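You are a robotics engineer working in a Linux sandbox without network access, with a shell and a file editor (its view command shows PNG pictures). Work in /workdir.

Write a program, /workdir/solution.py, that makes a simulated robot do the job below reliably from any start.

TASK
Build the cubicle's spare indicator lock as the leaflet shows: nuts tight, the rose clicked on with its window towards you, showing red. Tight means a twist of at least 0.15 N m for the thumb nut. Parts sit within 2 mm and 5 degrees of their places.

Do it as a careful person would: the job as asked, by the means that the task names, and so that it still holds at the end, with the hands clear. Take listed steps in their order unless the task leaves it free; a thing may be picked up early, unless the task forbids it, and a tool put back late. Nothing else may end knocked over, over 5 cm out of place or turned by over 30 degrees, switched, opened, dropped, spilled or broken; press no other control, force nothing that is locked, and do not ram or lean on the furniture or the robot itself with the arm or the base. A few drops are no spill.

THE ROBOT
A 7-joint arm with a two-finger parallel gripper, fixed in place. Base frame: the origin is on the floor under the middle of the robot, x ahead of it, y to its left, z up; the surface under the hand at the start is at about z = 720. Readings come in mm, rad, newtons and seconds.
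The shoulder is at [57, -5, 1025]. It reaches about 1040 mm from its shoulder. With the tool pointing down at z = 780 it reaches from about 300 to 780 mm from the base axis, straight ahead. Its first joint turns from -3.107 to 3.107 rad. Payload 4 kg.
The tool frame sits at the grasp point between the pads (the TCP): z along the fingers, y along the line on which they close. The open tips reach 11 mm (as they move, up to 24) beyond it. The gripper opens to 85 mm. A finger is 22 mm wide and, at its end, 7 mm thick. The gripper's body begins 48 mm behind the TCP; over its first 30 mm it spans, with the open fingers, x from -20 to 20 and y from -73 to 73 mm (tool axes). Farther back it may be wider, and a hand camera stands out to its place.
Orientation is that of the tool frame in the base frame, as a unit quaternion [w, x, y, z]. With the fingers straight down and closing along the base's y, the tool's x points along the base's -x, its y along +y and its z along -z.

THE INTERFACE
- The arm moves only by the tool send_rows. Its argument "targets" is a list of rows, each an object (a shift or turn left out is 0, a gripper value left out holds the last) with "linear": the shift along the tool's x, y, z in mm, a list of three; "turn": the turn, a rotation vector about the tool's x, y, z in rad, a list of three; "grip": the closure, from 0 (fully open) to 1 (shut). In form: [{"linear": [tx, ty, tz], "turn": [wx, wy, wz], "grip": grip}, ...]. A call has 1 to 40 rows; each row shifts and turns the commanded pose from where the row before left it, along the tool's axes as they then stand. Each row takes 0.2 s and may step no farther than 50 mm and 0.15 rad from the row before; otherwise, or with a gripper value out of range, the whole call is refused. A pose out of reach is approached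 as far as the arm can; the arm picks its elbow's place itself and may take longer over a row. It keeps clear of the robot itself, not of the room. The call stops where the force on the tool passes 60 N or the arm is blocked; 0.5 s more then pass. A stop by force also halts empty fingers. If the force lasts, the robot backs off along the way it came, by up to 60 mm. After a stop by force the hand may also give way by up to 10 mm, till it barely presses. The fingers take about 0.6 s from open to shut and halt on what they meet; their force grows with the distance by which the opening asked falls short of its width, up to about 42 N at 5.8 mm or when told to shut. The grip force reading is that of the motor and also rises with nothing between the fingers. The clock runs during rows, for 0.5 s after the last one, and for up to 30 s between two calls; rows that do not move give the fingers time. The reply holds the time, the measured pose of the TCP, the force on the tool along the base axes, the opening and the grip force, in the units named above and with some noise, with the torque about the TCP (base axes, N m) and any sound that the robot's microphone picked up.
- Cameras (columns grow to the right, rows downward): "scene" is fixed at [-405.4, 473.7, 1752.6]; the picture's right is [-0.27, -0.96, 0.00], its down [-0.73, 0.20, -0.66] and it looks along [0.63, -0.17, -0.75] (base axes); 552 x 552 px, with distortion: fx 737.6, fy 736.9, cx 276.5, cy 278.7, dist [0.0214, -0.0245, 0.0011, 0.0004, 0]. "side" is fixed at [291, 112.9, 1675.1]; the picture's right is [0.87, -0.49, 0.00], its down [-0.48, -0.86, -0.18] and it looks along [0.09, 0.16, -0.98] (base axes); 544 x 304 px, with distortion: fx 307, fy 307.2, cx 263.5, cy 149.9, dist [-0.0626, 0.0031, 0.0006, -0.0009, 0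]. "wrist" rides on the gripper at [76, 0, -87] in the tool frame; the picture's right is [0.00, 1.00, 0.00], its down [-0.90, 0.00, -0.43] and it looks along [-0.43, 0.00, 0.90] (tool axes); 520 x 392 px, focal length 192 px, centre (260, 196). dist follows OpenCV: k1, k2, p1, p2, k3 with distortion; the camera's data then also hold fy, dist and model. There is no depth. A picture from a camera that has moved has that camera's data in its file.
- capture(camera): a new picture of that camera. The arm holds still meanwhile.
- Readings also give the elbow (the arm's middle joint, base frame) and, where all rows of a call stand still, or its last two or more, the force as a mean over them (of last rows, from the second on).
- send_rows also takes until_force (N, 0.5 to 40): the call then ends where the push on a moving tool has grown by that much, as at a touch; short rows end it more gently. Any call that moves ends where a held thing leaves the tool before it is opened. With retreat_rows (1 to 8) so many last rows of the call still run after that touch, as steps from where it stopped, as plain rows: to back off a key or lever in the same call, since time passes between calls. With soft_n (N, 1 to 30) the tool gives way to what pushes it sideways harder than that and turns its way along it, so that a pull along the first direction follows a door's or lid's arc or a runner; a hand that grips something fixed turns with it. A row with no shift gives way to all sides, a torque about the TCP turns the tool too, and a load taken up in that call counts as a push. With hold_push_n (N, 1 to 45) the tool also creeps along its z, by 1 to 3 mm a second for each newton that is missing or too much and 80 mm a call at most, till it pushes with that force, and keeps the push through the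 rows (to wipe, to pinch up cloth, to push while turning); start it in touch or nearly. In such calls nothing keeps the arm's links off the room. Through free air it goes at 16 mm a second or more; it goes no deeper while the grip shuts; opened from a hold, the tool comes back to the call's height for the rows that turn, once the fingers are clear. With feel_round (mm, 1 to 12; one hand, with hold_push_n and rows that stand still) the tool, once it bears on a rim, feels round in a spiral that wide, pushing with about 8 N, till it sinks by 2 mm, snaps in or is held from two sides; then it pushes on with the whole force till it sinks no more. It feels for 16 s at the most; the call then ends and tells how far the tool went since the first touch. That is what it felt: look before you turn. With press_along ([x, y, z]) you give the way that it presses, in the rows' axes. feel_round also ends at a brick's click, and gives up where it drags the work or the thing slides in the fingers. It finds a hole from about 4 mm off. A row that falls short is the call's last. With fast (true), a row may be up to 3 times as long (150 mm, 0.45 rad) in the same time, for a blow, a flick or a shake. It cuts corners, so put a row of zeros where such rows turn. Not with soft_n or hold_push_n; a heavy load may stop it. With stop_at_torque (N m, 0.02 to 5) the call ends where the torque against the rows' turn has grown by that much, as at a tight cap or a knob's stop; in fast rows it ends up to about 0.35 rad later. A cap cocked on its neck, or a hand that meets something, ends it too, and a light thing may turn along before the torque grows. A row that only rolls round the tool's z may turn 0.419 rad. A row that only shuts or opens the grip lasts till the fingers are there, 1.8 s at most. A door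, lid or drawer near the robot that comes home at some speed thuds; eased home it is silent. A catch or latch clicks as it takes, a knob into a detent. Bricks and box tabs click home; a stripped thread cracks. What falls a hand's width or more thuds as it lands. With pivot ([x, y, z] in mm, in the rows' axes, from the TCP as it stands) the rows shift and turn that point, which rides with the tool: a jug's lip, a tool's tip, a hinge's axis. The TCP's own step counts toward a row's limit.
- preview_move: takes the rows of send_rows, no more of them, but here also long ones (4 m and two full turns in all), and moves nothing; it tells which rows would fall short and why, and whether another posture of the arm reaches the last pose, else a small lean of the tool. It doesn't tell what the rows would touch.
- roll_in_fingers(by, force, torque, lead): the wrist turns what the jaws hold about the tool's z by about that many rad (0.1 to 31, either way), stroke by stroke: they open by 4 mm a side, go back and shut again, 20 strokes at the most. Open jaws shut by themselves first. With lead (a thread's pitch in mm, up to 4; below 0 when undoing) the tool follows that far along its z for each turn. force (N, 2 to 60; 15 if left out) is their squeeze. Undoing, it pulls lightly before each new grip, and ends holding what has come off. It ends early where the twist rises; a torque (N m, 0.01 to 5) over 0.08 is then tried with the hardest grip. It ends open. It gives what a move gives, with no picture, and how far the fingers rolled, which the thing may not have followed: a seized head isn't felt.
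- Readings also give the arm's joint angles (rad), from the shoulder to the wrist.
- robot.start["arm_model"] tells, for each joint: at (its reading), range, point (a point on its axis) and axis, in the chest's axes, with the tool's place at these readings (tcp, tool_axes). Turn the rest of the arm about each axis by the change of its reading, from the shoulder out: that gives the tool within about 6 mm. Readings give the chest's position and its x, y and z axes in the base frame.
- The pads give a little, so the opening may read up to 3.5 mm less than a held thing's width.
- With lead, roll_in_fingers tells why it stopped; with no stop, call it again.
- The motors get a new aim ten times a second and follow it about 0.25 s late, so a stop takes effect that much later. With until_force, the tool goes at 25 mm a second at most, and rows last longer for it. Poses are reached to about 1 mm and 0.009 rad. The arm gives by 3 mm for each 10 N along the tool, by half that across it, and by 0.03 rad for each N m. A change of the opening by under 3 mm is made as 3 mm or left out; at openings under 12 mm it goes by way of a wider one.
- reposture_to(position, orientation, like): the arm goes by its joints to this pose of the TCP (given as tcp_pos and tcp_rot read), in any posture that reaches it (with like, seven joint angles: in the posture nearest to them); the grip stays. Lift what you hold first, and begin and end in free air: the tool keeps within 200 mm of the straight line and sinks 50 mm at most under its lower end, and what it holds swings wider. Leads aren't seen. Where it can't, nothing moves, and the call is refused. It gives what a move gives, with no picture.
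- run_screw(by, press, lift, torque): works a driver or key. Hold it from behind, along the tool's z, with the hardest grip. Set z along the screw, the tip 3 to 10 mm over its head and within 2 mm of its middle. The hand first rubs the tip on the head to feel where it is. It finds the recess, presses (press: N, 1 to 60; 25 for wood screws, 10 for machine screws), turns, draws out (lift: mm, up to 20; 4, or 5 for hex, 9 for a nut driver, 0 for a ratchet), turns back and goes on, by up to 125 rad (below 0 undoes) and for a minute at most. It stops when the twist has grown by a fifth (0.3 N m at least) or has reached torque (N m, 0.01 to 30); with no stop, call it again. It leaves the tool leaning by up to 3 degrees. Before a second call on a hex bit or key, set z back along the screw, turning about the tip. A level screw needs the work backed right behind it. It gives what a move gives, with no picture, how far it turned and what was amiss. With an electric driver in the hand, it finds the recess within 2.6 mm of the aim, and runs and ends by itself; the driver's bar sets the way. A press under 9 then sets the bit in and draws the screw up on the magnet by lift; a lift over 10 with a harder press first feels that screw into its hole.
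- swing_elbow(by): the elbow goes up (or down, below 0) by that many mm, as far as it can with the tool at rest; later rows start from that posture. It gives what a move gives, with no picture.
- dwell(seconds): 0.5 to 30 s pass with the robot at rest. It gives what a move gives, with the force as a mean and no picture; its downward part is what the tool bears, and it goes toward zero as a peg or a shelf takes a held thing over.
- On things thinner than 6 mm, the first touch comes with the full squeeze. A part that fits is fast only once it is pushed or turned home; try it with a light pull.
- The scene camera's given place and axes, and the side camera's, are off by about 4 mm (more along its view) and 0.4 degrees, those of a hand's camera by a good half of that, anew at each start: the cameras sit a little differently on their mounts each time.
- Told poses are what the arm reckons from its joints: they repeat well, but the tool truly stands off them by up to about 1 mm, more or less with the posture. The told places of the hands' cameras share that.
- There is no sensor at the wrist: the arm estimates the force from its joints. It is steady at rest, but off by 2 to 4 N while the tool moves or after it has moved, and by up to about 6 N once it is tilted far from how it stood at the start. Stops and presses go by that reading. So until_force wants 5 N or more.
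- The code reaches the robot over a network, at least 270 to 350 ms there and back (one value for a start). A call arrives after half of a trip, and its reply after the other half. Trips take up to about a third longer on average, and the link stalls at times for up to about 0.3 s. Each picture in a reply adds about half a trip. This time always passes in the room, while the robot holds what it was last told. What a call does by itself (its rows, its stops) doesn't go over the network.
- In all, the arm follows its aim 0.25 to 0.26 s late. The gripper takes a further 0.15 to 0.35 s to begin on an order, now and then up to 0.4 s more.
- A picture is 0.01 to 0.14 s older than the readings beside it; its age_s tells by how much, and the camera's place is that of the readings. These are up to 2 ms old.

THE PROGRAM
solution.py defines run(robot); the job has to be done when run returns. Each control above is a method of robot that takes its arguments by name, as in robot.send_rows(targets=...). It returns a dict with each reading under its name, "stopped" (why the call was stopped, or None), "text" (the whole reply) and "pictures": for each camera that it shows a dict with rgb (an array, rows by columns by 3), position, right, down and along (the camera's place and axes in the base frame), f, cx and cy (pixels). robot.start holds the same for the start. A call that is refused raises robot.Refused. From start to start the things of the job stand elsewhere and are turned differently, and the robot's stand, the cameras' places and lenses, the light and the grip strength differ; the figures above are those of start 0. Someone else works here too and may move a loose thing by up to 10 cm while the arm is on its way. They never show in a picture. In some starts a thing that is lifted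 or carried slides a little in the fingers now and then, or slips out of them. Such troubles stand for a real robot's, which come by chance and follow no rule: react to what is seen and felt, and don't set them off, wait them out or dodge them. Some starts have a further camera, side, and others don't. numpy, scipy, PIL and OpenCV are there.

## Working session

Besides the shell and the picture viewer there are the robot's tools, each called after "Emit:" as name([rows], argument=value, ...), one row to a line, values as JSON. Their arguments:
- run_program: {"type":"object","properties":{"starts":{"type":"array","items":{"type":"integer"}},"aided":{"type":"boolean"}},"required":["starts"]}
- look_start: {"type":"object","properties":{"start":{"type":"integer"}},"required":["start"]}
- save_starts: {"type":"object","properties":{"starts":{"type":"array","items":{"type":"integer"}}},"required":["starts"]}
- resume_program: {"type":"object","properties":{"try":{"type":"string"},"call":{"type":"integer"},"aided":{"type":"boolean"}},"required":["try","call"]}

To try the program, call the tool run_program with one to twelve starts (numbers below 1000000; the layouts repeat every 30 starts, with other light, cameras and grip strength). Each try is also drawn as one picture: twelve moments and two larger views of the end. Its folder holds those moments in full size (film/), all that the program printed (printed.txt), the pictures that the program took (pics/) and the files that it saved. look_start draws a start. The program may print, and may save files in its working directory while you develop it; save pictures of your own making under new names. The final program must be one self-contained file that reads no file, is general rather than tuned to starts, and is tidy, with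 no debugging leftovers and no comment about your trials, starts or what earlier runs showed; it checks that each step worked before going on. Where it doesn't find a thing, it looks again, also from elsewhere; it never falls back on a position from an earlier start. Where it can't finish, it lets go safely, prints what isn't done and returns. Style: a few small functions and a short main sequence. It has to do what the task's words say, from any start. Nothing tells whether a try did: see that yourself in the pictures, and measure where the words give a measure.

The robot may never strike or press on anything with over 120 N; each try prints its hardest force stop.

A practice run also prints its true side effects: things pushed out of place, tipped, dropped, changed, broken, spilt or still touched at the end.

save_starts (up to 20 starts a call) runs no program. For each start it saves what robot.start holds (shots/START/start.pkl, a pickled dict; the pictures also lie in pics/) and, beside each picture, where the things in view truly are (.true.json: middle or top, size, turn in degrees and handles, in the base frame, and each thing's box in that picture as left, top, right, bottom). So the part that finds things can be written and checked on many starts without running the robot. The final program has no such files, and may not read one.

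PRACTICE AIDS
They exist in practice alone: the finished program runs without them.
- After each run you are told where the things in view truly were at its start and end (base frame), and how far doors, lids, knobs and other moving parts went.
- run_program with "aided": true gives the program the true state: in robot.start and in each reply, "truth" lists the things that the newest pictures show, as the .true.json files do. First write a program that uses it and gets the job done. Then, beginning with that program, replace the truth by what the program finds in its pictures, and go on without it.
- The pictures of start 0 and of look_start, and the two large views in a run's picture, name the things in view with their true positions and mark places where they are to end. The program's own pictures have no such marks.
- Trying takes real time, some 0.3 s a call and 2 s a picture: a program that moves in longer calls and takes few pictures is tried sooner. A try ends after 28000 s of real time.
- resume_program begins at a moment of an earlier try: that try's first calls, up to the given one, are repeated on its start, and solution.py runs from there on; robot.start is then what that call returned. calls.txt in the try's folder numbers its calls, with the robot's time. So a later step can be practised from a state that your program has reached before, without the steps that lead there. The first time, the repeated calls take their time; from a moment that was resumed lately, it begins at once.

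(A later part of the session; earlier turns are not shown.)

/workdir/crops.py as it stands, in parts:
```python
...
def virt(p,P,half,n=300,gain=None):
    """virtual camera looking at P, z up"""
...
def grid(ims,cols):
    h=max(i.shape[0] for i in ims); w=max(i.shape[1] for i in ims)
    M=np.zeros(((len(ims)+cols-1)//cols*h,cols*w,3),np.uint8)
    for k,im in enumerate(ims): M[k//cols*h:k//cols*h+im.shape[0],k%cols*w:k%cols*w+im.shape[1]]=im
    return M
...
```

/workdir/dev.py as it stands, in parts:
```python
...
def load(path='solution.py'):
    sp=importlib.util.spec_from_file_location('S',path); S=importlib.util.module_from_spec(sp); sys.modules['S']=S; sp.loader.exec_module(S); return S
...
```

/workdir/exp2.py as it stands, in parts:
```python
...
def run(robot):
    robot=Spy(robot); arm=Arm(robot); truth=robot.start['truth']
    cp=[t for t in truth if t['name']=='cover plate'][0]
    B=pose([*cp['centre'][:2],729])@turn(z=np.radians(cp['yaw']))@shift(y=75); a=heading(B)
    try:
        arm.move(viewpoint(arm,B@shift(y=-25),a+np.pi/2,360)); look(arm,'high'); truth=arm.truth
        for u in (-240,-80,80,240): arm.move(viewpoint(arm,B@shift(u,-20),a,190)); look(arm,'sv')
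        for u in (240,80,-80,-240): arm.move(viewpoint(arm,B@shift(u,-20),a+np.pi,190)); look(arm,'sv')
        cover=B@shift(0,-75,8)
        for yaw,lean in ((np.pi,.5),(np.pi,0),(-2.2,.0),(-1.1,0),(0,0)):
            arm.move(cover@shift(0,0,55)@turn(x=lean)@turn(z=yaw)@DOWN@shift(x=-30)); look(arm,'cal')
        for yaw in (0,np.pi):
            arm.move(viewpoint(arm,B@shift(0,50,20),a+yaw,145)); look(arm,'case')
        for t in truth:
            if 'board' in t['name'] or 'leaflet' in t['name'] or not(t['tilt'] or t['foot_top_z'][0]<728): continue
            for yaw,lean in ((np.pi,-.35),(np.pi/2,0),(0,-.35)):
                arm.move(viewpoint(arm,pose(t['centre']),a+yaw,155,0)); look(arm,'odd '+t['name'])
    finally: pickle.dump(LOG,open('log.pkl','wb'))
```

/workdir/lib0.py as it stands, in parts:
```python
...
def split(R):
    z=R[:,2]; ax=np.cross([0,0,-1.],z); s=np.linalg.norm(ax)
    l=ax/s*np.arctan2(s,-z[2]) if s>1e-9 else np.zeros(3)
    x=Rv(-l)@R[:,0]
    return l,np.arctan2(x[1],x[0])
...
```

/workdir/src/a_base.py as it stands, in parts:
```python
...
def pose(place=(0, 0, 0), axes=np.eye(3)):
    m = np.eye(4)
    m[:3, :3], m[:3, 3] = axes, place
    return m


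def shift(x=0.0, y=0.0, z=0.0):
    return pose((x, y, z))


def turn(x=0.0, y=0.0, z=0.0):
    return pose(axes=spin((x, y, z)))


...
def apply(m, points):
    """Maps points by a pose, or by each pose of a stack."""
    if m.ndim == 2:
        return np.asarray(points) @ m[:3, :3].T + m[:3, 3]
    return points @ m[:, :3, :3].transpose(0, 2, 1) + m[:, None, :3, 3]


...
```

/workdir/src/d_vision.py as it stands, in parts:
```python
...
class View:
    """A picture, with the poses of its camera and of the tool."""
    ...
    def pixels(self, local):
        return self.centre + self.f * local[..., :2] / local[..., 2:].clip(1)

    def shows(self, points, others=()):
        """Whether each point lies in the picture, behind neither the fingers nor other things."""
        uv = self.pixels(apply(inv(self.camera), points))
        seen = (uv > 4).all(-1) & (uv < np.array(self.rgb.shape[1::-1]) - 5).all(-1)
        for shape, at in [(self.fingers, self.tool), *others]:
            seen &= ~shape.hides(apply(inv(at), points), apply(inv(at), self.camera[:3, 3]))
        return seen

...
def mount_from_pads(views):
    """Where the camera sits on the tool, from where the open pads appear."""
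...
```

View /workdir/v/a.png

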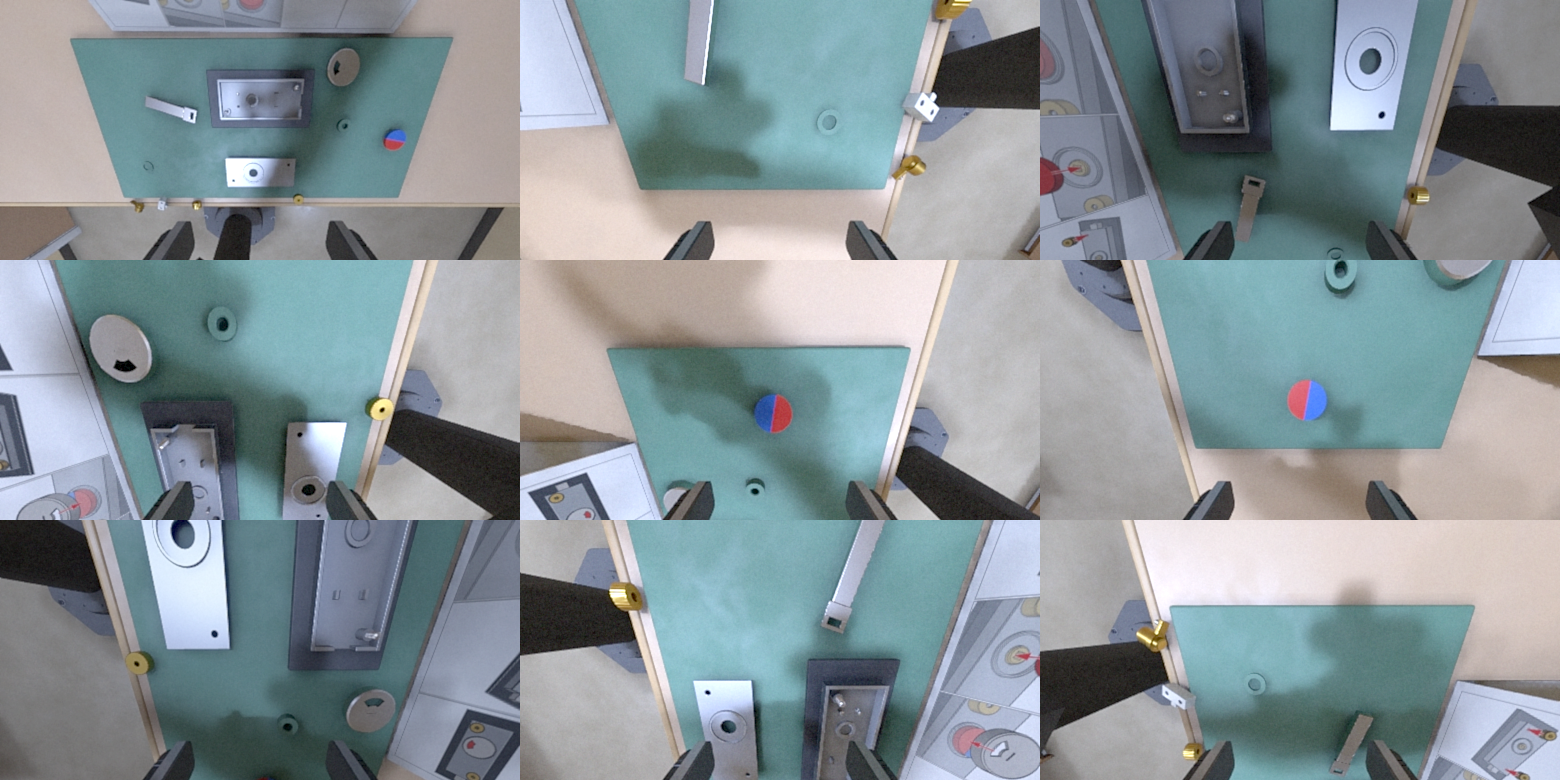

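Emit:
run_program(starts=[0,1,2,4,6,8,11,12,17,19,24,26], aided=true)

```text
start 0: the program ran to its end; ended at 63 s after 38 calls; force stops 0; side effects: none; picture: runs/011_start0/film.png
truly, at the start (base frame, mm): click block middle [564.0, 341.0, 735.0], turned -56.0 degrees; crank hub middle [175.0, 469.0, 738.0], turned 157.0 degrees; sliding latch bar middle [343.0, 476.0, 736.0], turned -115.0 degrees; cover plate middle [368.0, 318.0, 739.0], turned -45.0 degrees; red and blue indicator disc middle [448.0, 144.0, 729.0], turned 164.0 degrees; thumb nut middle [486.0, 249.0, 735.0], turned -132.0 degrees; thumb nut middle [530.0, 133.0, 735.0], turned -64.0 degrees; window rose middle [550.0, 226.0, 736.0], turned 126.0 degrees; green work board middle [421.0, 371.0, 730.0], turned -45.0 degrees
truly, at the end (base frame, mm): click block middle [564.0, 341.0, 735.0], turned -56.0 degrees; crank hub middle [175.0, 469.0, 738.0], turned 157.0 degrees; sliding latch bar middle [343.0, 476.0, 736.0], turned -115.0 degrees; cover plate middle [368.0, 318.0, 739.0], turned -45.0 degrees; red and blue indicator disc middle [448.0, 144.0, 729.0], turned 164.0 degrees; thumb nut middle [486.0, 249.0, 735.0], turned -132.0 degrees; thumb nut middle [530.0, 133.0, 735.0], turned -64.0 degrees; window rose middle [550.0, 226.0, 736.0], turned 126.0 degrees; green work board middle [421.0, 371.0, 730.0], turned -45.0 degrees; lock case middle [456.0, 407.0, 750.0], turned -45.0 degrees; lock leaflet middle [587.0, 537.0, 853.0], turned -45.0 degrees

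start 1: the program ran to its end; ended at 57 s after 32 calls; force stops 0; side effects: none; picture: runs/011_start1/film.png
truly, at the start (base frame, mm): click block middle [382.0, 496.0, 735.0], turned -109.0 degrees; crank hub middle [320.0, 623.0, 738.0], turned -11.0 degrees; sliding latch bar middle [424.0, 636.0, 736.0], turned -35.0 degrees; cover plate middle [474.0, 424.0, 739.0], turned -45.0 degrees; red and blue indicator disc middle [633.0, 318.0, 738.0], turned 173.0 degrees; thumb nut middle [670.0, 287.0, 735.0], turned -43.0 degrees; thumb nut middle [557.0, 267.0, 735.0], turned -133.0 degrees; window rose middle [740.0, 382.0, 736.0], turned 45.0 degrees; green work board middle [527.0, 477.0, 730.0], turned -45.0 degrees; lock case middle [562.0, 513.0, 750.0], turned -45.0 degrees
truly, at the end (base frame, mm): click block middle [382.0, 496.0, 735.0], turned -109.0 degrees; crank hub middle [320.0, 623.0, 738.0], turned -11.0 degrees; sliding latch bar middle [424.0, 636.0, 736.0], turned -35.0 degrees; cover plate middle [474.0, 424.0, 739.0], turned -45.0 degrees; red and blue indicator disc middle [633.0, 318.0, 738.0], turned 173.0 degrees; thumb nut middle [670.0, 287.0, 735.0], turned -43.0 degrees; thumb nut middle [557.0, 267.0, 735.0], turned -133.0 degrees; window rose middle [740.0, 382.0, 736.0], turned 45.0 degrees; lock case middle [562.0, 513.0, 750.0], turned -45.0 degrees; green work board middle [527.0, 477.0, 730.0], turned -45.0 degrees; lock leaflet middle [693.0, 643.0, 853.0], turned -45.0 degrees

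start 2: the program ran to its end; ended at 79 s after 44 calls; force stops 0; side effects: none; picture: runs/011_start2/film.png
truly, at the start (base frame, mm): click block middle [314.0, 416.0, 735.0], turned 49.0 degrees; crank hub middle [372.0, 330.0, 738.0], turned 157.0 degrees; sliding latch bar middle [387.0, 405.0, 736.0], turned 132.0 degrees; cover plate middle [474.0, 283.0, 739.0], turned -45.0 degrees; red and blue indicator disc middle [434.0, 232.0, 729.0], turned 54.0 degrees; thumb nut middle [561.0, 275.0, 735.0], turned 125.0 degrees; thumb nut middle [677.0, 175.0, 735.0], turned -130.0 degrees; window rose middle [630.0, 51.0, 734.0], turned -13.0 degrees
truly, at the end (base frame, mm): click block middle [314.0, 416.0, 735.0], turned 49.0 degrees; crank hub middle [372.0, 330.0, 738.0], turned 157.0 degrees; sliding latch bar middle [387.0, 405.0, 736.0], turned 132.0 degrees; cover plate middle [474.0, 283.0, 739.0], turned -45.0 degrees; red and blue indicator disc middle [434.0, 232.0, 729.0], turned 54.0 degrees; thumb nut middle [561.0, 275.0, 735.0], turned 125.0 degrees; thumb nut middle [677.0, 175.0, 735.0], turned -130.0 degrees; window rose middle [630.0, 51.0, 734.0], turned -13.0 degrees; green work board middle [527.0, 336.0, 730.0], turned -45.0 degrees; lock case middle [562.0, 371.0, 750.0], turned -45.0 degrees; lock leaflet middle [693.0, 502.0, 853.0], turned -45.0 degrees

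start 4: the program ran to its end; ended at 65 s after 38 calls; force stops 0; side effects: none; picture: runs/011_start4/film.png
truly, at the start (base frame, mm): click block middle [291.0, 599.0, 735.0], turned -33.0 degrees; crank hub middle [215.0, 463.0, 738.0], turned 66.0 degrees; sliding latch bar middle [298.0, 473.0, 736.0], turned 117.0 degrees; cover plate middle [368.0, 318.0, 739.0], turned -45.0 degrees; red and blue indicator disc middle [426.0, 229.0, 738.0], turned -138.0 degrees; thumb nut middle [514.0, 78.0, 731.0], turned 56.0 degrees; thumb nut middle [482.0, 171.0, 735.0], turned -98.0 degrees; window rose middle [588.0, 215.0, 736.0], turned 174.0 degrees; green work board middle [421.0, 371.0, 730.0], turned -45.0 degrees; lock case middle [456.0, 407.0, 750.0], turned -45.0 degrees; lock leaflet middle [606.0, 523.0, 853.0], turned -46.0 degrees
truly, at the end (base frame, mm): click block middle [291.0, 599.0, 735.0], turned -33.0 degrees; crank hub middle [215.0, 463.0, 738.0], turned 66.0 degrees; sliding latch bar middle [298.0, 473.0, 736.0], turned 117.0 degrees; cover plate middle [368.0, 318.0, 739.0], turned -45.0 degrees; red and blue indicator disc middle [426.0, 229.0, 738.0], turned -138.0 degrees; thumb nut middle [514.0, 78.0, 731.0], turned 56.0 degrees; thumb nut middle [482.0, 171.0, 735.0], turned -98.0 degrees; window rose middle [588.0, 215.0, 736.0], turned 174.0 degrees; green work board middle [421.0, 371.0, 730.0], turned -45.0 degrees; lock case middle [456.0, 407.0, 750.0], turned -45.0 degrees; lock leaflet middle [606.0, 523.0, 853.0], turned -46.0 degrees

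start 6: the program ran to its end; ended at 60 s after 38 calls; force stops 0; side effects: none; picture: runs/011_start6/film.png
truly, at the start (base frame, mm): click block middle [247.0, 411.0, 735.0], turned 109.0 degrees; crank hub middle [321.0, 254.0, 727.0], turned -34.0 degrees; sliding latch bar middle [352.0, 506.0, 736.0], turned -86.0 degrees; cover plate middle [368.0, 318.0, 739.0], turned -45.0 degrees; red and blue indicator disc middle [401.0, 210.0, 738.0], turned 58.0 degrees; thumb nut middle [195.0, 416.0, 735.0], turned -132.0 degrees; thumb nut middle [448.0, 255.0, 735.0], turned 101.0 degrees; window rose middle [593.0, 336.0, 736.0], turned -47.0 degrees
truly, at the end (base frame, mm): click block middle [247.0, 411.0, 735.0], turned 109.0 degrees; crank hub middle [321.0, 254.0, 727.0], turned -34.0 degrees; sliding latch bar middle [352.0, 506.0, 736.0], turned -86.0 degrees; cover plate middle [368.0, 318.0, 739.0], turned -45.0 degrees; red and blue indicator disc middle [401.0, 210.0, 738.0], turned 58.0 degrees; thumb nut middle [195.0, 416.0, 735.0], turned -132.0 degrees; thumb nut middle [448.0, 255.0, 735.0], turned 101.0 degrees; window rose middle [593.0, 336.0, 736.0], turned -47.0 degrees; green work board middle [421.0, 371.0, 730.0], turned -45.0 degrees; lock case middle [456.0, 407.0, 750.0], turned -45.0 degrees; lock leaflet middle [587.0, 537.0, 853.0], turned -45.0 degrees

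start 8: the program ran to its end; ended at 69 s after 38 calls; force stops 0; side effects: none; picture: runs/011_start8/film.png
truly, at the start (base frame, mm): click block middle [483.0, 123.0, 735.0], turned 131.0 degrees; crank hub middle [374.0, -114.0, 738.0], turned 116.0 degrees; sliding latch bar middle [558.0, 69.0, 736.0], turned 38.0 degrees; cover plate middle [435.0, -85.0, 739.0], turned -90.0 degrees; red and blue indicator disc middle [419.0, 51.0, 738.0], turned 148.0 degrees; thumb nut middle [362.0, -248.0, 730.0], turned 65.0 degrees; thumb nut middle [581.0, -265.0, 735.0], turned 31.0 degrees; window rose middle [498.0, -320.0, 736.0], turned -152.0 degrees; lock case middle [560.0, -85.0, 750.0], turned -90.0 degrees; green work board middle [510.0, -85.0, 730.0], turned -90.0 degrees; lock leaflet middle [745.0, -85.0, 853.0], turned -90.0 degrees
truly, at the end (base frame, mm): click block middle [483.0, 123.0, 735.0], turned 131.0 degrees; crank hub middle [374.0, -114.0, 738.0], turned 116.0 degrees; sliding latch bar middle [558.0, 69.0, 736.0], turned 38.0 degrees; cover plate middle [435.0, -85.0, 739.0], turned -90.0 degrees; red and blue indicator disc middle [419.0, 51.0, 738.0], turned 148.0 degrees; thumb nut middle [362.0, -248.0, 730.0], turned 65.0 degrees; thumb nut middle [581.0, -265.0, 735.0], turned 31.0 degrees; window rose middle [498.0, -320.0, 736.0], turned -152.0 degrees; green work board middle [510.0, -85.0, 730.0], turned -90.0 degrees; lock case middle [560.0, -85.0, 750.0], turned -90.0 degrees; lock leaflet middle [745.0, -85.0, 853.0], turned -90.0 degrees

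start 11: the program ran to its end; ended at 78 s after 44 calls; force stops 0; side effects: none; picture: runs/011_start11/film.png
truly, at the start (base frame, mm): click block middle [284.0, 375.0, 732.0], turned 82.0 degrees; crank hub middle [143.0, 502.0, 734.0], turned -74.0 degrees; sliding latch bar middle [381.0, 537.0, 736.0], turned -14.0 degrees; cover plate middle [403.0, 354.0, 739.0], turned -45.0 degrees; red and blue indicator disc middle [547.0, 281.0, 738.0], turned 51.0 degrees; thumb nut middle [605.0, 386.0, 735.0], turned -6.0 degrees; thumb nut middle [547.0, 160.0, 735.0], turned 87.0 degrees; window rose middle [655.0, 339.0, 736.0], turned -72.0 degrees; green work board middle [456.0, 407.0, 730.0], turned -45.0 degrees; lock case middle [491.0, 442.0, 750.0], turned -45.0 degrees
truly, at the end (base frame, mm): click block middle [284.0, 375.0, 732.0], turned 82.0 degrees; crank hub middle [143.0, 502.0, 734.0], turned -74.0 degrees; sliding latch bar middle [381.0, 537.0, 736.0], turned -14.0 degrees; cover plate middle [403.0, 354.0, 739.0], turned -45.0 degrees; red and blue indicator disc middle [547.0, 281.0, 738.0], turned 51.0 degrees; thumb nut middle [605.0, 386.0, 735.0], turned -6.0 degrees; thumb nut middle [547.0, 160.0, 735.0], turned 87.0 degrees; window rose middle [655.0, 339.0, 736.0], turned -72.0 degrees; green work board middle [456.0, 407.0, 730.0], turned -45.0 degrees; lock case middle [491.0, 442.0, 750.0], turned -45.0 degrees

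start 12: the program ran to its end; ended at 66 s after 38 calls; force stops 0; side effects: none; picture: runs/011_start12/film.png
truly, at the start (base frame, mm): click block middle [487.0, 193.0, 735.0], turned -77.0 degrees; crank hub middle [334.0, 546.0, 738.0], turned -23.0 degrees; sliding latch bar middle [416.0, 529.0, 736.0], turned -106.0 degrees; cover plate middle [438.0, 318.0, 739.0], turned -45.0 degrees; red and blue indicator disc middle [570.0, 81.0, 729.0], turned -77.0 degrees; thumb nut middle [379.0, 400.0, 735.0], turned -135.0 degrees; thumb nut middle [539.0, 181.0, 735.0], turned -7.0 degrees; window rose middle [650.0, 263.0, 736.0], turned 173.0 degrees; green work board middle [491.0, 371.0, 730.0], turned -45.0 degrees; lock case middle [527.0, 407.0, 750.0], turned -45.0 degrees; lock leaflet middle [720.0, 475.0, 853.0], turned -45.0 degrees
truly, at the end (base frame, mm): click block middle [487.0, 193.0, 735.0], turned -77.0 degrees; crank hub middle [334.0, 546.0, 738.0], turned -23.0 degrees; sliding latch bar middle [416.0, 529.0, 736.0], turned -106.0 degrees; cover plate middle [438.0, 318.0, 739.0], turned -45.0 degrees; red and blue indicator disc middle [570.0, 81.0, 729.0], turned -77.0 degrees; thumb nut middle [379.0, 400.0, 735.0], turned -135.0 degrees; thumb nut middle [539.0, 181.0, 735.0], turned -7.0 degrees; window rose middle [650.0, 263.0, 736.0], turned 173.0 degrees; green work board middle [491.0, 371.0, 730.0], turned -45.0 degrees; lock case middle [527.0, 407.0, 750.0], turned -45.0 degrees; lock leaflet middle [720.0, 475.0, 853.0], turned -45.0 degrees

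start 17: the program ran to its end; ended at 81 s after 44 calls; force stops 0; side effects: none; picture: runs/011_start17/film.png
truly, at the start (base frame, mm): click block middle [380.0, 284.0, 733.0], turned 126.0 degrees; crank hub middle [273.0, 439.0, 738.0], turned 49.0 degrees; sliding latch bar middle [409.0, 459.0, 736.0], turned -92.0 degrees; cover plate middle [474.0, 283.0, 739.0], turned -45.0 degrees; red and blue indicator disc middle [626.0, 257.0, 738.0], turned 20.0 degrees; thumb nut middle [513.0, 187.0, 735.0], turned -141.0 degrees; thumb nut middle [636.0, 105.0, 735.0], turned -166.0 degrees; window rose middle [665.0, 178.0, 736.0], turned -41.0 degrees; green work board middle [527.0, 336.0, 730.0], turned -45.0 degrees; lock case middle [562.0, 371.0, 750.0], turned -45.0 degrees
truly, at the end (base frame, mm): click block middle [380.0, 284.0, 733.0], turned 126.0 degrees; crank hub middle [273.0, 439.0, 738.0], turned 49.0 degrees; sliding latch bar middle [409.0, 459.0, 736.0], turned -92.0 degrees; cover plate middle [474.0, 283.0, 739.0], turned -45.0 degrees; red and blue indicator disc middle [626.0, 257.0, 738.0], turned 20.0 degrees; thumb nut middle [513.0, 187.0, 735.0], turned -141.0 degrees; thumb nut middle [636.0, 105.0, 735.0], turned -166.0 degrees; window rose middle [665.0, 178.0, 736.0], turned -41.0 degrees; lock case middle [562.0, 371.0, 750.0], turned -45.0 degrees; green work board middle [527.0, 336.0, 730.0], turned -45.0 degrees; lock leaflet middle [693.0, 502.0, 853.0], turned -45.0 degrees

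start 19: the program ran to its end; ended at 82 s after 44 calls; force stops 0; side effects: none; picture: runs/011_start19/film.png
truly, at the start (base frame, mm): click block middle [597.0, 164.0, 735.0], turned 39.0 degrees; crank hub middle [351.0, 465.0, 738.0], turned 119.0 degrees; sliding latch bar middle [454.0, 404.0, 736.0], turned -21.0 degrees; cover plate middle [474.0, 212.0, 739.0], turned -45.0 degrees; red and blue indicator disc middle [527.0, 86.0, 738.0], turned -158.0 degrees; thumb nut middle [480.0, 112.0, 731.0], turned -171.0 degrees; thumb nut middle [613.0, -21.0, 731.0], turned 165.0 degrees; window rose middle [610.0, 60.0, 736.0], turned -26.0 degrees; green work board middle [527.0, 265.0, 730.0], turned -45.0 degrees; lock case middle [562.0, 301.0, 750.0], turned -45.0 degrees
truly, at the end (base frame, mm): click block middle [597.0, 164.0, 735.0], turned 39.0 degrees; crank hub middle [351.0, 465.0, 738.0], turned 119.0 degrees; sliding latch bar middle [454.0, 404.0, 736.0], turned -21.0 degrees; cover plate middle [474.0, 212.0, 739.0], turned -45.0 degrees; red and blue indicator disc middle [527.0, 86.0, 738.0], turned -158.0 degrees; thumb nut middle [480.0, 112.0, 731.0], turned -171.0 degrees; thumb nut middle [613.0, -21.0, 731.0], turned 165.0 degrees; window rose middle [610.0, 60.0, 736.0], turned -26.0 degrees; green work board middle [527.0, 265.0, 730.0], turned -45.0 degrees; lock case middle [562.0, 301.0, 750.0], turned -45.0 degrees; lock leaflet middle [693.0, 431.0, 853.0], turned -45.0 degrees

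start 24: the program ran to its end; ended at 67 s after 38 calls; force stops 0; side effects: none; picture: runs/011_start24/film.png
truly, at the start (base frame, mm): click block middle [190.0, 513.0, 735.0], turned 133.0 degrees; crank hub middle [168.0, 409.0, 729.0], turned -51.0 degrees; sliding latch bar middle [338.0, 502.0, 736.0], turned -125.0 degrees; cover plate middle [368.0, 318.0, 739.0], turned -45.0 degrees; red and blue indicator disc middle [573.0, 336.0, 738.0], turned 161.0 degrees; thumb nut middle [542.0, 148.0, 735.0], turned -71.0 degrees; thumb nut middle [494.0, 267.0, 735.0], turned 75.0 degrees; window rose middle [483.0, 186.0, 736.0], turned -29.0 degrees; green work board middle [421.0, 371.0, 730.0], turned -45.0 degrees; lock case middle [456.0, 407.0, 750.0], turned -45.0 degrees
truly, at the end (base frame, mm): click block middle [190.0, 513.0, 735.0], turned 133.0 degrees; crank hub middle [168.0, 409.0, 729.0], turned -51.0 degrees; sliding latch bar middle [338.0, 502.0, 736.0], turned -125.0 degrees; cover plate middle [368.0, 318.0, 739.0], turned -45.0 degrees; red and blue indicator disc middle [573.0, 336.0, 738.0], turned 161.0 degrees; thumb nut middle [542.0, 148.0, 735.0], turned -71.0 degrees; thumb nut middle [494.0, 267.0, 735.0], turned 75.0 degrees; window rose middle [483.0, 186.0, 736.0], turned -29.0 degrees; green work board middle [421.0, 371.0, 730.0], turned -45.0 degrees; lock case middle [456.0, 407.0, 750.0], turned -45.0 degrees

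start 26: the program ran to its end; ended at 79 s after 44 calls; force stops 0; side effects: none; picture: runs/011_start26/film.png
truly, at the start (base frame, mm): click block middle [421.0, 306.0, 735.0], turned -2.0 degrees; crank hub middle [351.0, 291.0, 727.0], turned -25.0 degrees; sliding latch bar middle [460.0, 460.0, 736.0], turned -35.0 degrees; cover plate middle [509.0, 248.0, 739.0], turned -45.0 degrees; red and blue indicator disc middle [646.0, 210.0, 738.0], turned -126.0 degrees; thumb nut middle [578.0, 182.0, 735.0], turned -21.0 degrees; thumb nut middle [594.0, 245.0, 735.0], turned -36.0 degrees; window rose middle [730.0, 144.0, 736.0], turned -98.0 degrees; green work board middle [562.0, 301.0, 730.0], turned -45.0 degrees; lock case middle [597.0, 336.0, 750.0], turned -45.0 degrees
truly, at the end (base frame, mm): click block middle [421.0, 306.0, 735.0], turned -2.0 degrees; crank hub middle [351.0, 291.0, 727.0], turned -25.0 degrees; sliding latch bar middle [460.0, 460.0, 736.0], turned -35.0 degrees; cover plate middle [509.0, 248.0, 739.0], turned -45.0 degrees; red and blue indicator disc middle [646.0, 210.0, 738.0], turned -126.0 degrees; thumb nut middle [578.0, 182.0, 735.0], turned -21.0 degrees; thumb nut middle [594.0, 245.0, 735.0], turned -36.0 degrees; window rose middle [730.0, 144.0, 736.0], turned -98.0 degrees; green work board middle [562.0, 301.0, 730.0], turned -45.0 degrees; lock case middle [597.0, 336.0, 750.0], turned -45.0 degrees; lock leaflet middle [728.0, 467.0, 853.0], turned -45.0 degrees
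```

```bash
cd /workdir; cat > t5.py <<'E'
from dev import *
from crops import virt
import glob
ims=[]
for f in sorted(glob.glob('runs/01[01]_start*/log.pkl'),key=lambda f:int(f.split('start')[1].split('/')[0])):
    log=pickle.load(open(f,'rb')); s=f.split('start')[1].split('/')[0]
    odd=[t for t in log[0]['truth'] if not('board' in t['name'] or 'leaflet' in t['name'] or not(t['tilt'] or t['foot_top_z'][0]<728))]
    pics=[r for r in log if r['tag'].startswith('odd')]
    for i,r in enumerate(pics):
        t=odd[i//3]
        if 'hub' in t['name'] or s in('3','12','2','4','17'):
            im=virt(r['pic'],np.array(t['centre']),30,170).copy(); cv2.putText(im,f"{s} T{t['tilt']}",(2,12),0,.45,(0,0,255),1); ims.append(im)
cv2.imwrite('v/a.png',grid(ims,9))
E
python t5.py
```

```text
(no output)
```

View /workdir/v/a.png

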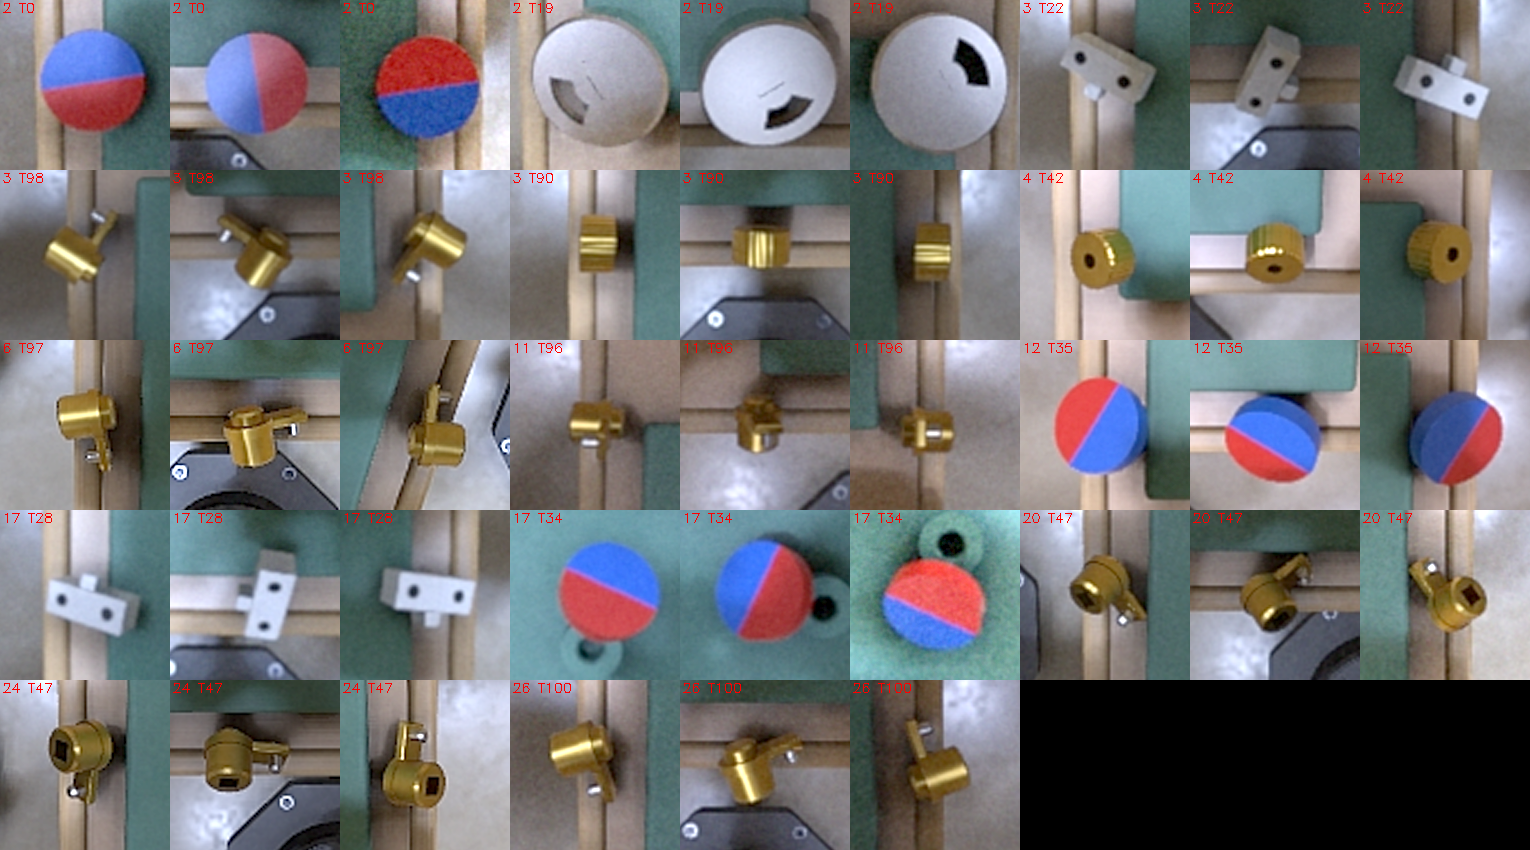

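```bash
cd /workdir; cat >> dev.py <<'E'
import glob
def logs(pat='runs/01[01]_start*/log.pkl'):
    for f in sorted(glob.glob(pat),key=lambda f:int(f.split('start')[1].split('/')[0])):
        yield int(f.split('start')[1].split('/')[0]),pickle.load(open(f,'rb'))
OFF={'click block':(-3,0,-6.5),'crank hub':(-6,0,-9.5),'sliding latch bar':(0,0,-7),'cover plate':(0,0,-2.5),'thumb nut':(0,0,-6),'red and blue indicator disc':(0,0,-9),'window rose':(0,0,-7)}
def board_of(S,log):
    cp=[t for t in log[0]['truth'] if t['name']=='cover plate'][0]
    return S.pose([*cp['centre'][:2],729])@S.turn(z=np.radians(cp['yaw']))@S.shift(y=75)
E
cat > t6.py <<'E'
from dev import *
S=load(); np.set_printoptions(precision=2,suppress=True,linewidth=200)
P={'click block':[(3,0,4),(3,4,4),(3,-4,4)],'crank hub':[(-6,0,0),(-6,4,0),(-6,-4,0),(-2,0,0),(-10,0,0)],'sliding latch bar':[(0,0,6),(20,0,6),(-15,0,6)],'cover plate':[(30,0,0),(-45,10,0),(40,-15,0)],'thumb nut':[(6,0,3),(-6,0,3),(0,6,3),(0,-6,3)],'red and blue indicator disc':[(0,8,9)],'window rose':[(0,10,7),(15,0,7),(-15,0,7)]}
P['click block']=[(-3,0,4),(-3,4,4),(-3,-4,4)]
out={}
for s,log in logs():
    B=board_of(S,log); views=[S.View(r['pic'],S.mount_from_pads([S.View(r['pic']) for r in log[1:4]]) if 0 else S.TOLD_MOUNT) for r in log[1:9]]
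    items=[(t['name'],S.apply(S.pose(t['centre'])@S.turn(z=np.radians(t['yaw'])),np.array(P[t['name']],float))) for t in log[0]['truth'] if t['name'] in P and t['tilt']==0]
    items+=[('red',S.apply(S.pose(t['centre'])@S.turn(z=np.radians(t['yaw'])),[(0,-8,9.)])) for t in log[0]['truth'] if 'disc' in t['name'] and t['tilt']==0]
    items+=[('board',S.apply(B,[(u,-20,0.) for u in(-280,-40,40,280)]+[(u,115,0) for u in (-60,60)])),('table',S.apply(B,[(320,0,-9.),(-320,60,-9),(320,-90,-9)])),('wood',S.apply(B,[(u,-156,-9.) for u in range(-300,300,50)])),('case',S.apply(B,[(75,50,10.),(-75,50,10)]))]
    for name,pts in items:
        for v in views:
            ok=v.shows(pts); uv=v.pixels(S.apply(np.linalg.inv(v.camera),pts))[ok].round().astype(int)
            f=np.log(cv2.GaussianBlur(v.rgb.astype(np.float32),(0,0),.8)+8)[uv[:,1],uv[:,0]]
            out.setdefault(name,[]).extend(np.c_[f[:,0]-f[:,1],f[:,2]-f[:,1],f[:,1]])
    print(s,[round(float(np.median(np.hypot(*[np.linalg.norm(x,axis=2) for x in v.slopes])[:200])),2) for v in views[:2]],end='; ')
print()
for k,a in out.items(): a=np.array(a); print(k[:14].ljust(14),len(a),*[n+str(np.percentile(a[:,i],[2,15,50,85,98])) for i,n in enumerate(('r-g','b-g','g'))])
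E
python t6.py
```

```text
0 [0.11, 0.17]; 1 [0.12, 0.16]; 2 [0.13, 0.17]; 3 [0.1, 0.14]; 4 [0.07, 0.1]; 6 [0.08, 0.12]; 8 [0.11, 0.15]; 11 [0.15, 0.19]; 12 [0.07, 0.11]; 17 [0.1, 0.13]; 19 [0.08, 0.11]; 20 [0.12, 0.17]; 24 [0.08, 0.13]; 26 [0.13, 0.17]; 
click block    86 r-g[-0.15 -0.09 -0.04  0.    0.07] b-g[0.   0.1  0.15 0.17 0.22] g[3.45 4.46 4.99 5.2  5.42]
crank hub      87 r-g[-0.09  0.07  0.16  0.33  0.51] b-g[-1.13 -0.96 -0.68 -0.49 -0.31] g[2.85 3.6  4.24 5.23 5.54]
sliding latch  149 r-g[-0.09 -0.04  0.04  0.12  0.15] b-g[-0.11 -0.05  0.05  0.16  0.21] g[3.91 4.02 4.34 4.69 5.5 ]
cover plate    126 r-g[-0.14 -0.11 -0.07  0.    0.13] b-g[-0.01  0.06  0.19  0.24  0.27] g[3.84 4.24 4.79 5.41 5.57]
red and blue i 30 r-g[-0.66 -0.58 -0.4  -0.24 -0.18] b-g[0.58 0.63 0.78 0.86 0.9 ] g[3.43 3.91 4.3  4.6  4.72]
thumb nut      237 r-g[-0.01  0.12  0.19  0.31  0.4 ] b-g[-1.08 -0.88 -0.62 -0.5  -0.27] g[3.37 3.7  4.4  5.08 5.51]
window rose    112 r-g[-0.11 -0.06  0.04  0.12  0.2 ] b-g[-0.2  -0.08  0.06  0.18  0.22] g[3.67 3.91 4.37 5.16 5.45]
red            31 r-g[0.57 0.64 0.98 1.23 1.42] b-g[-0.17  0.03  0.17  0.21  0.35] g[2.98 3.38 3.88 4.37 4.53]
board          196 r-g[-0.47 -0.43 -0.38 -0.33 -0.28] b-g[-0.12 -0.02  0.04  0.07  0.1 ] g[3.57 3.93 4.31 4.54 4.69]
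table          84 r-g[0.07 0.1  0.14 0.19 0.22] b-g[-0.21 -0.13 -0.07 -0.02  0.01] g[3.94 4.29 4.51 4.85 5.  ]
wood           452 r-g[-0.07  0.05  0.11  0.17  0.31] b-g[-0.79 -0.15 -0.09  0.    0.24] g[3.07 4.13 4.6  4.81 4.96]
case           56 r-g[-0.14 -0.1  -0.04  0.02  0.07] b-g[0.04 0.13 0.21 0.26 0.29] g[2.71 2.93 3.19 3.88 4.13]
```

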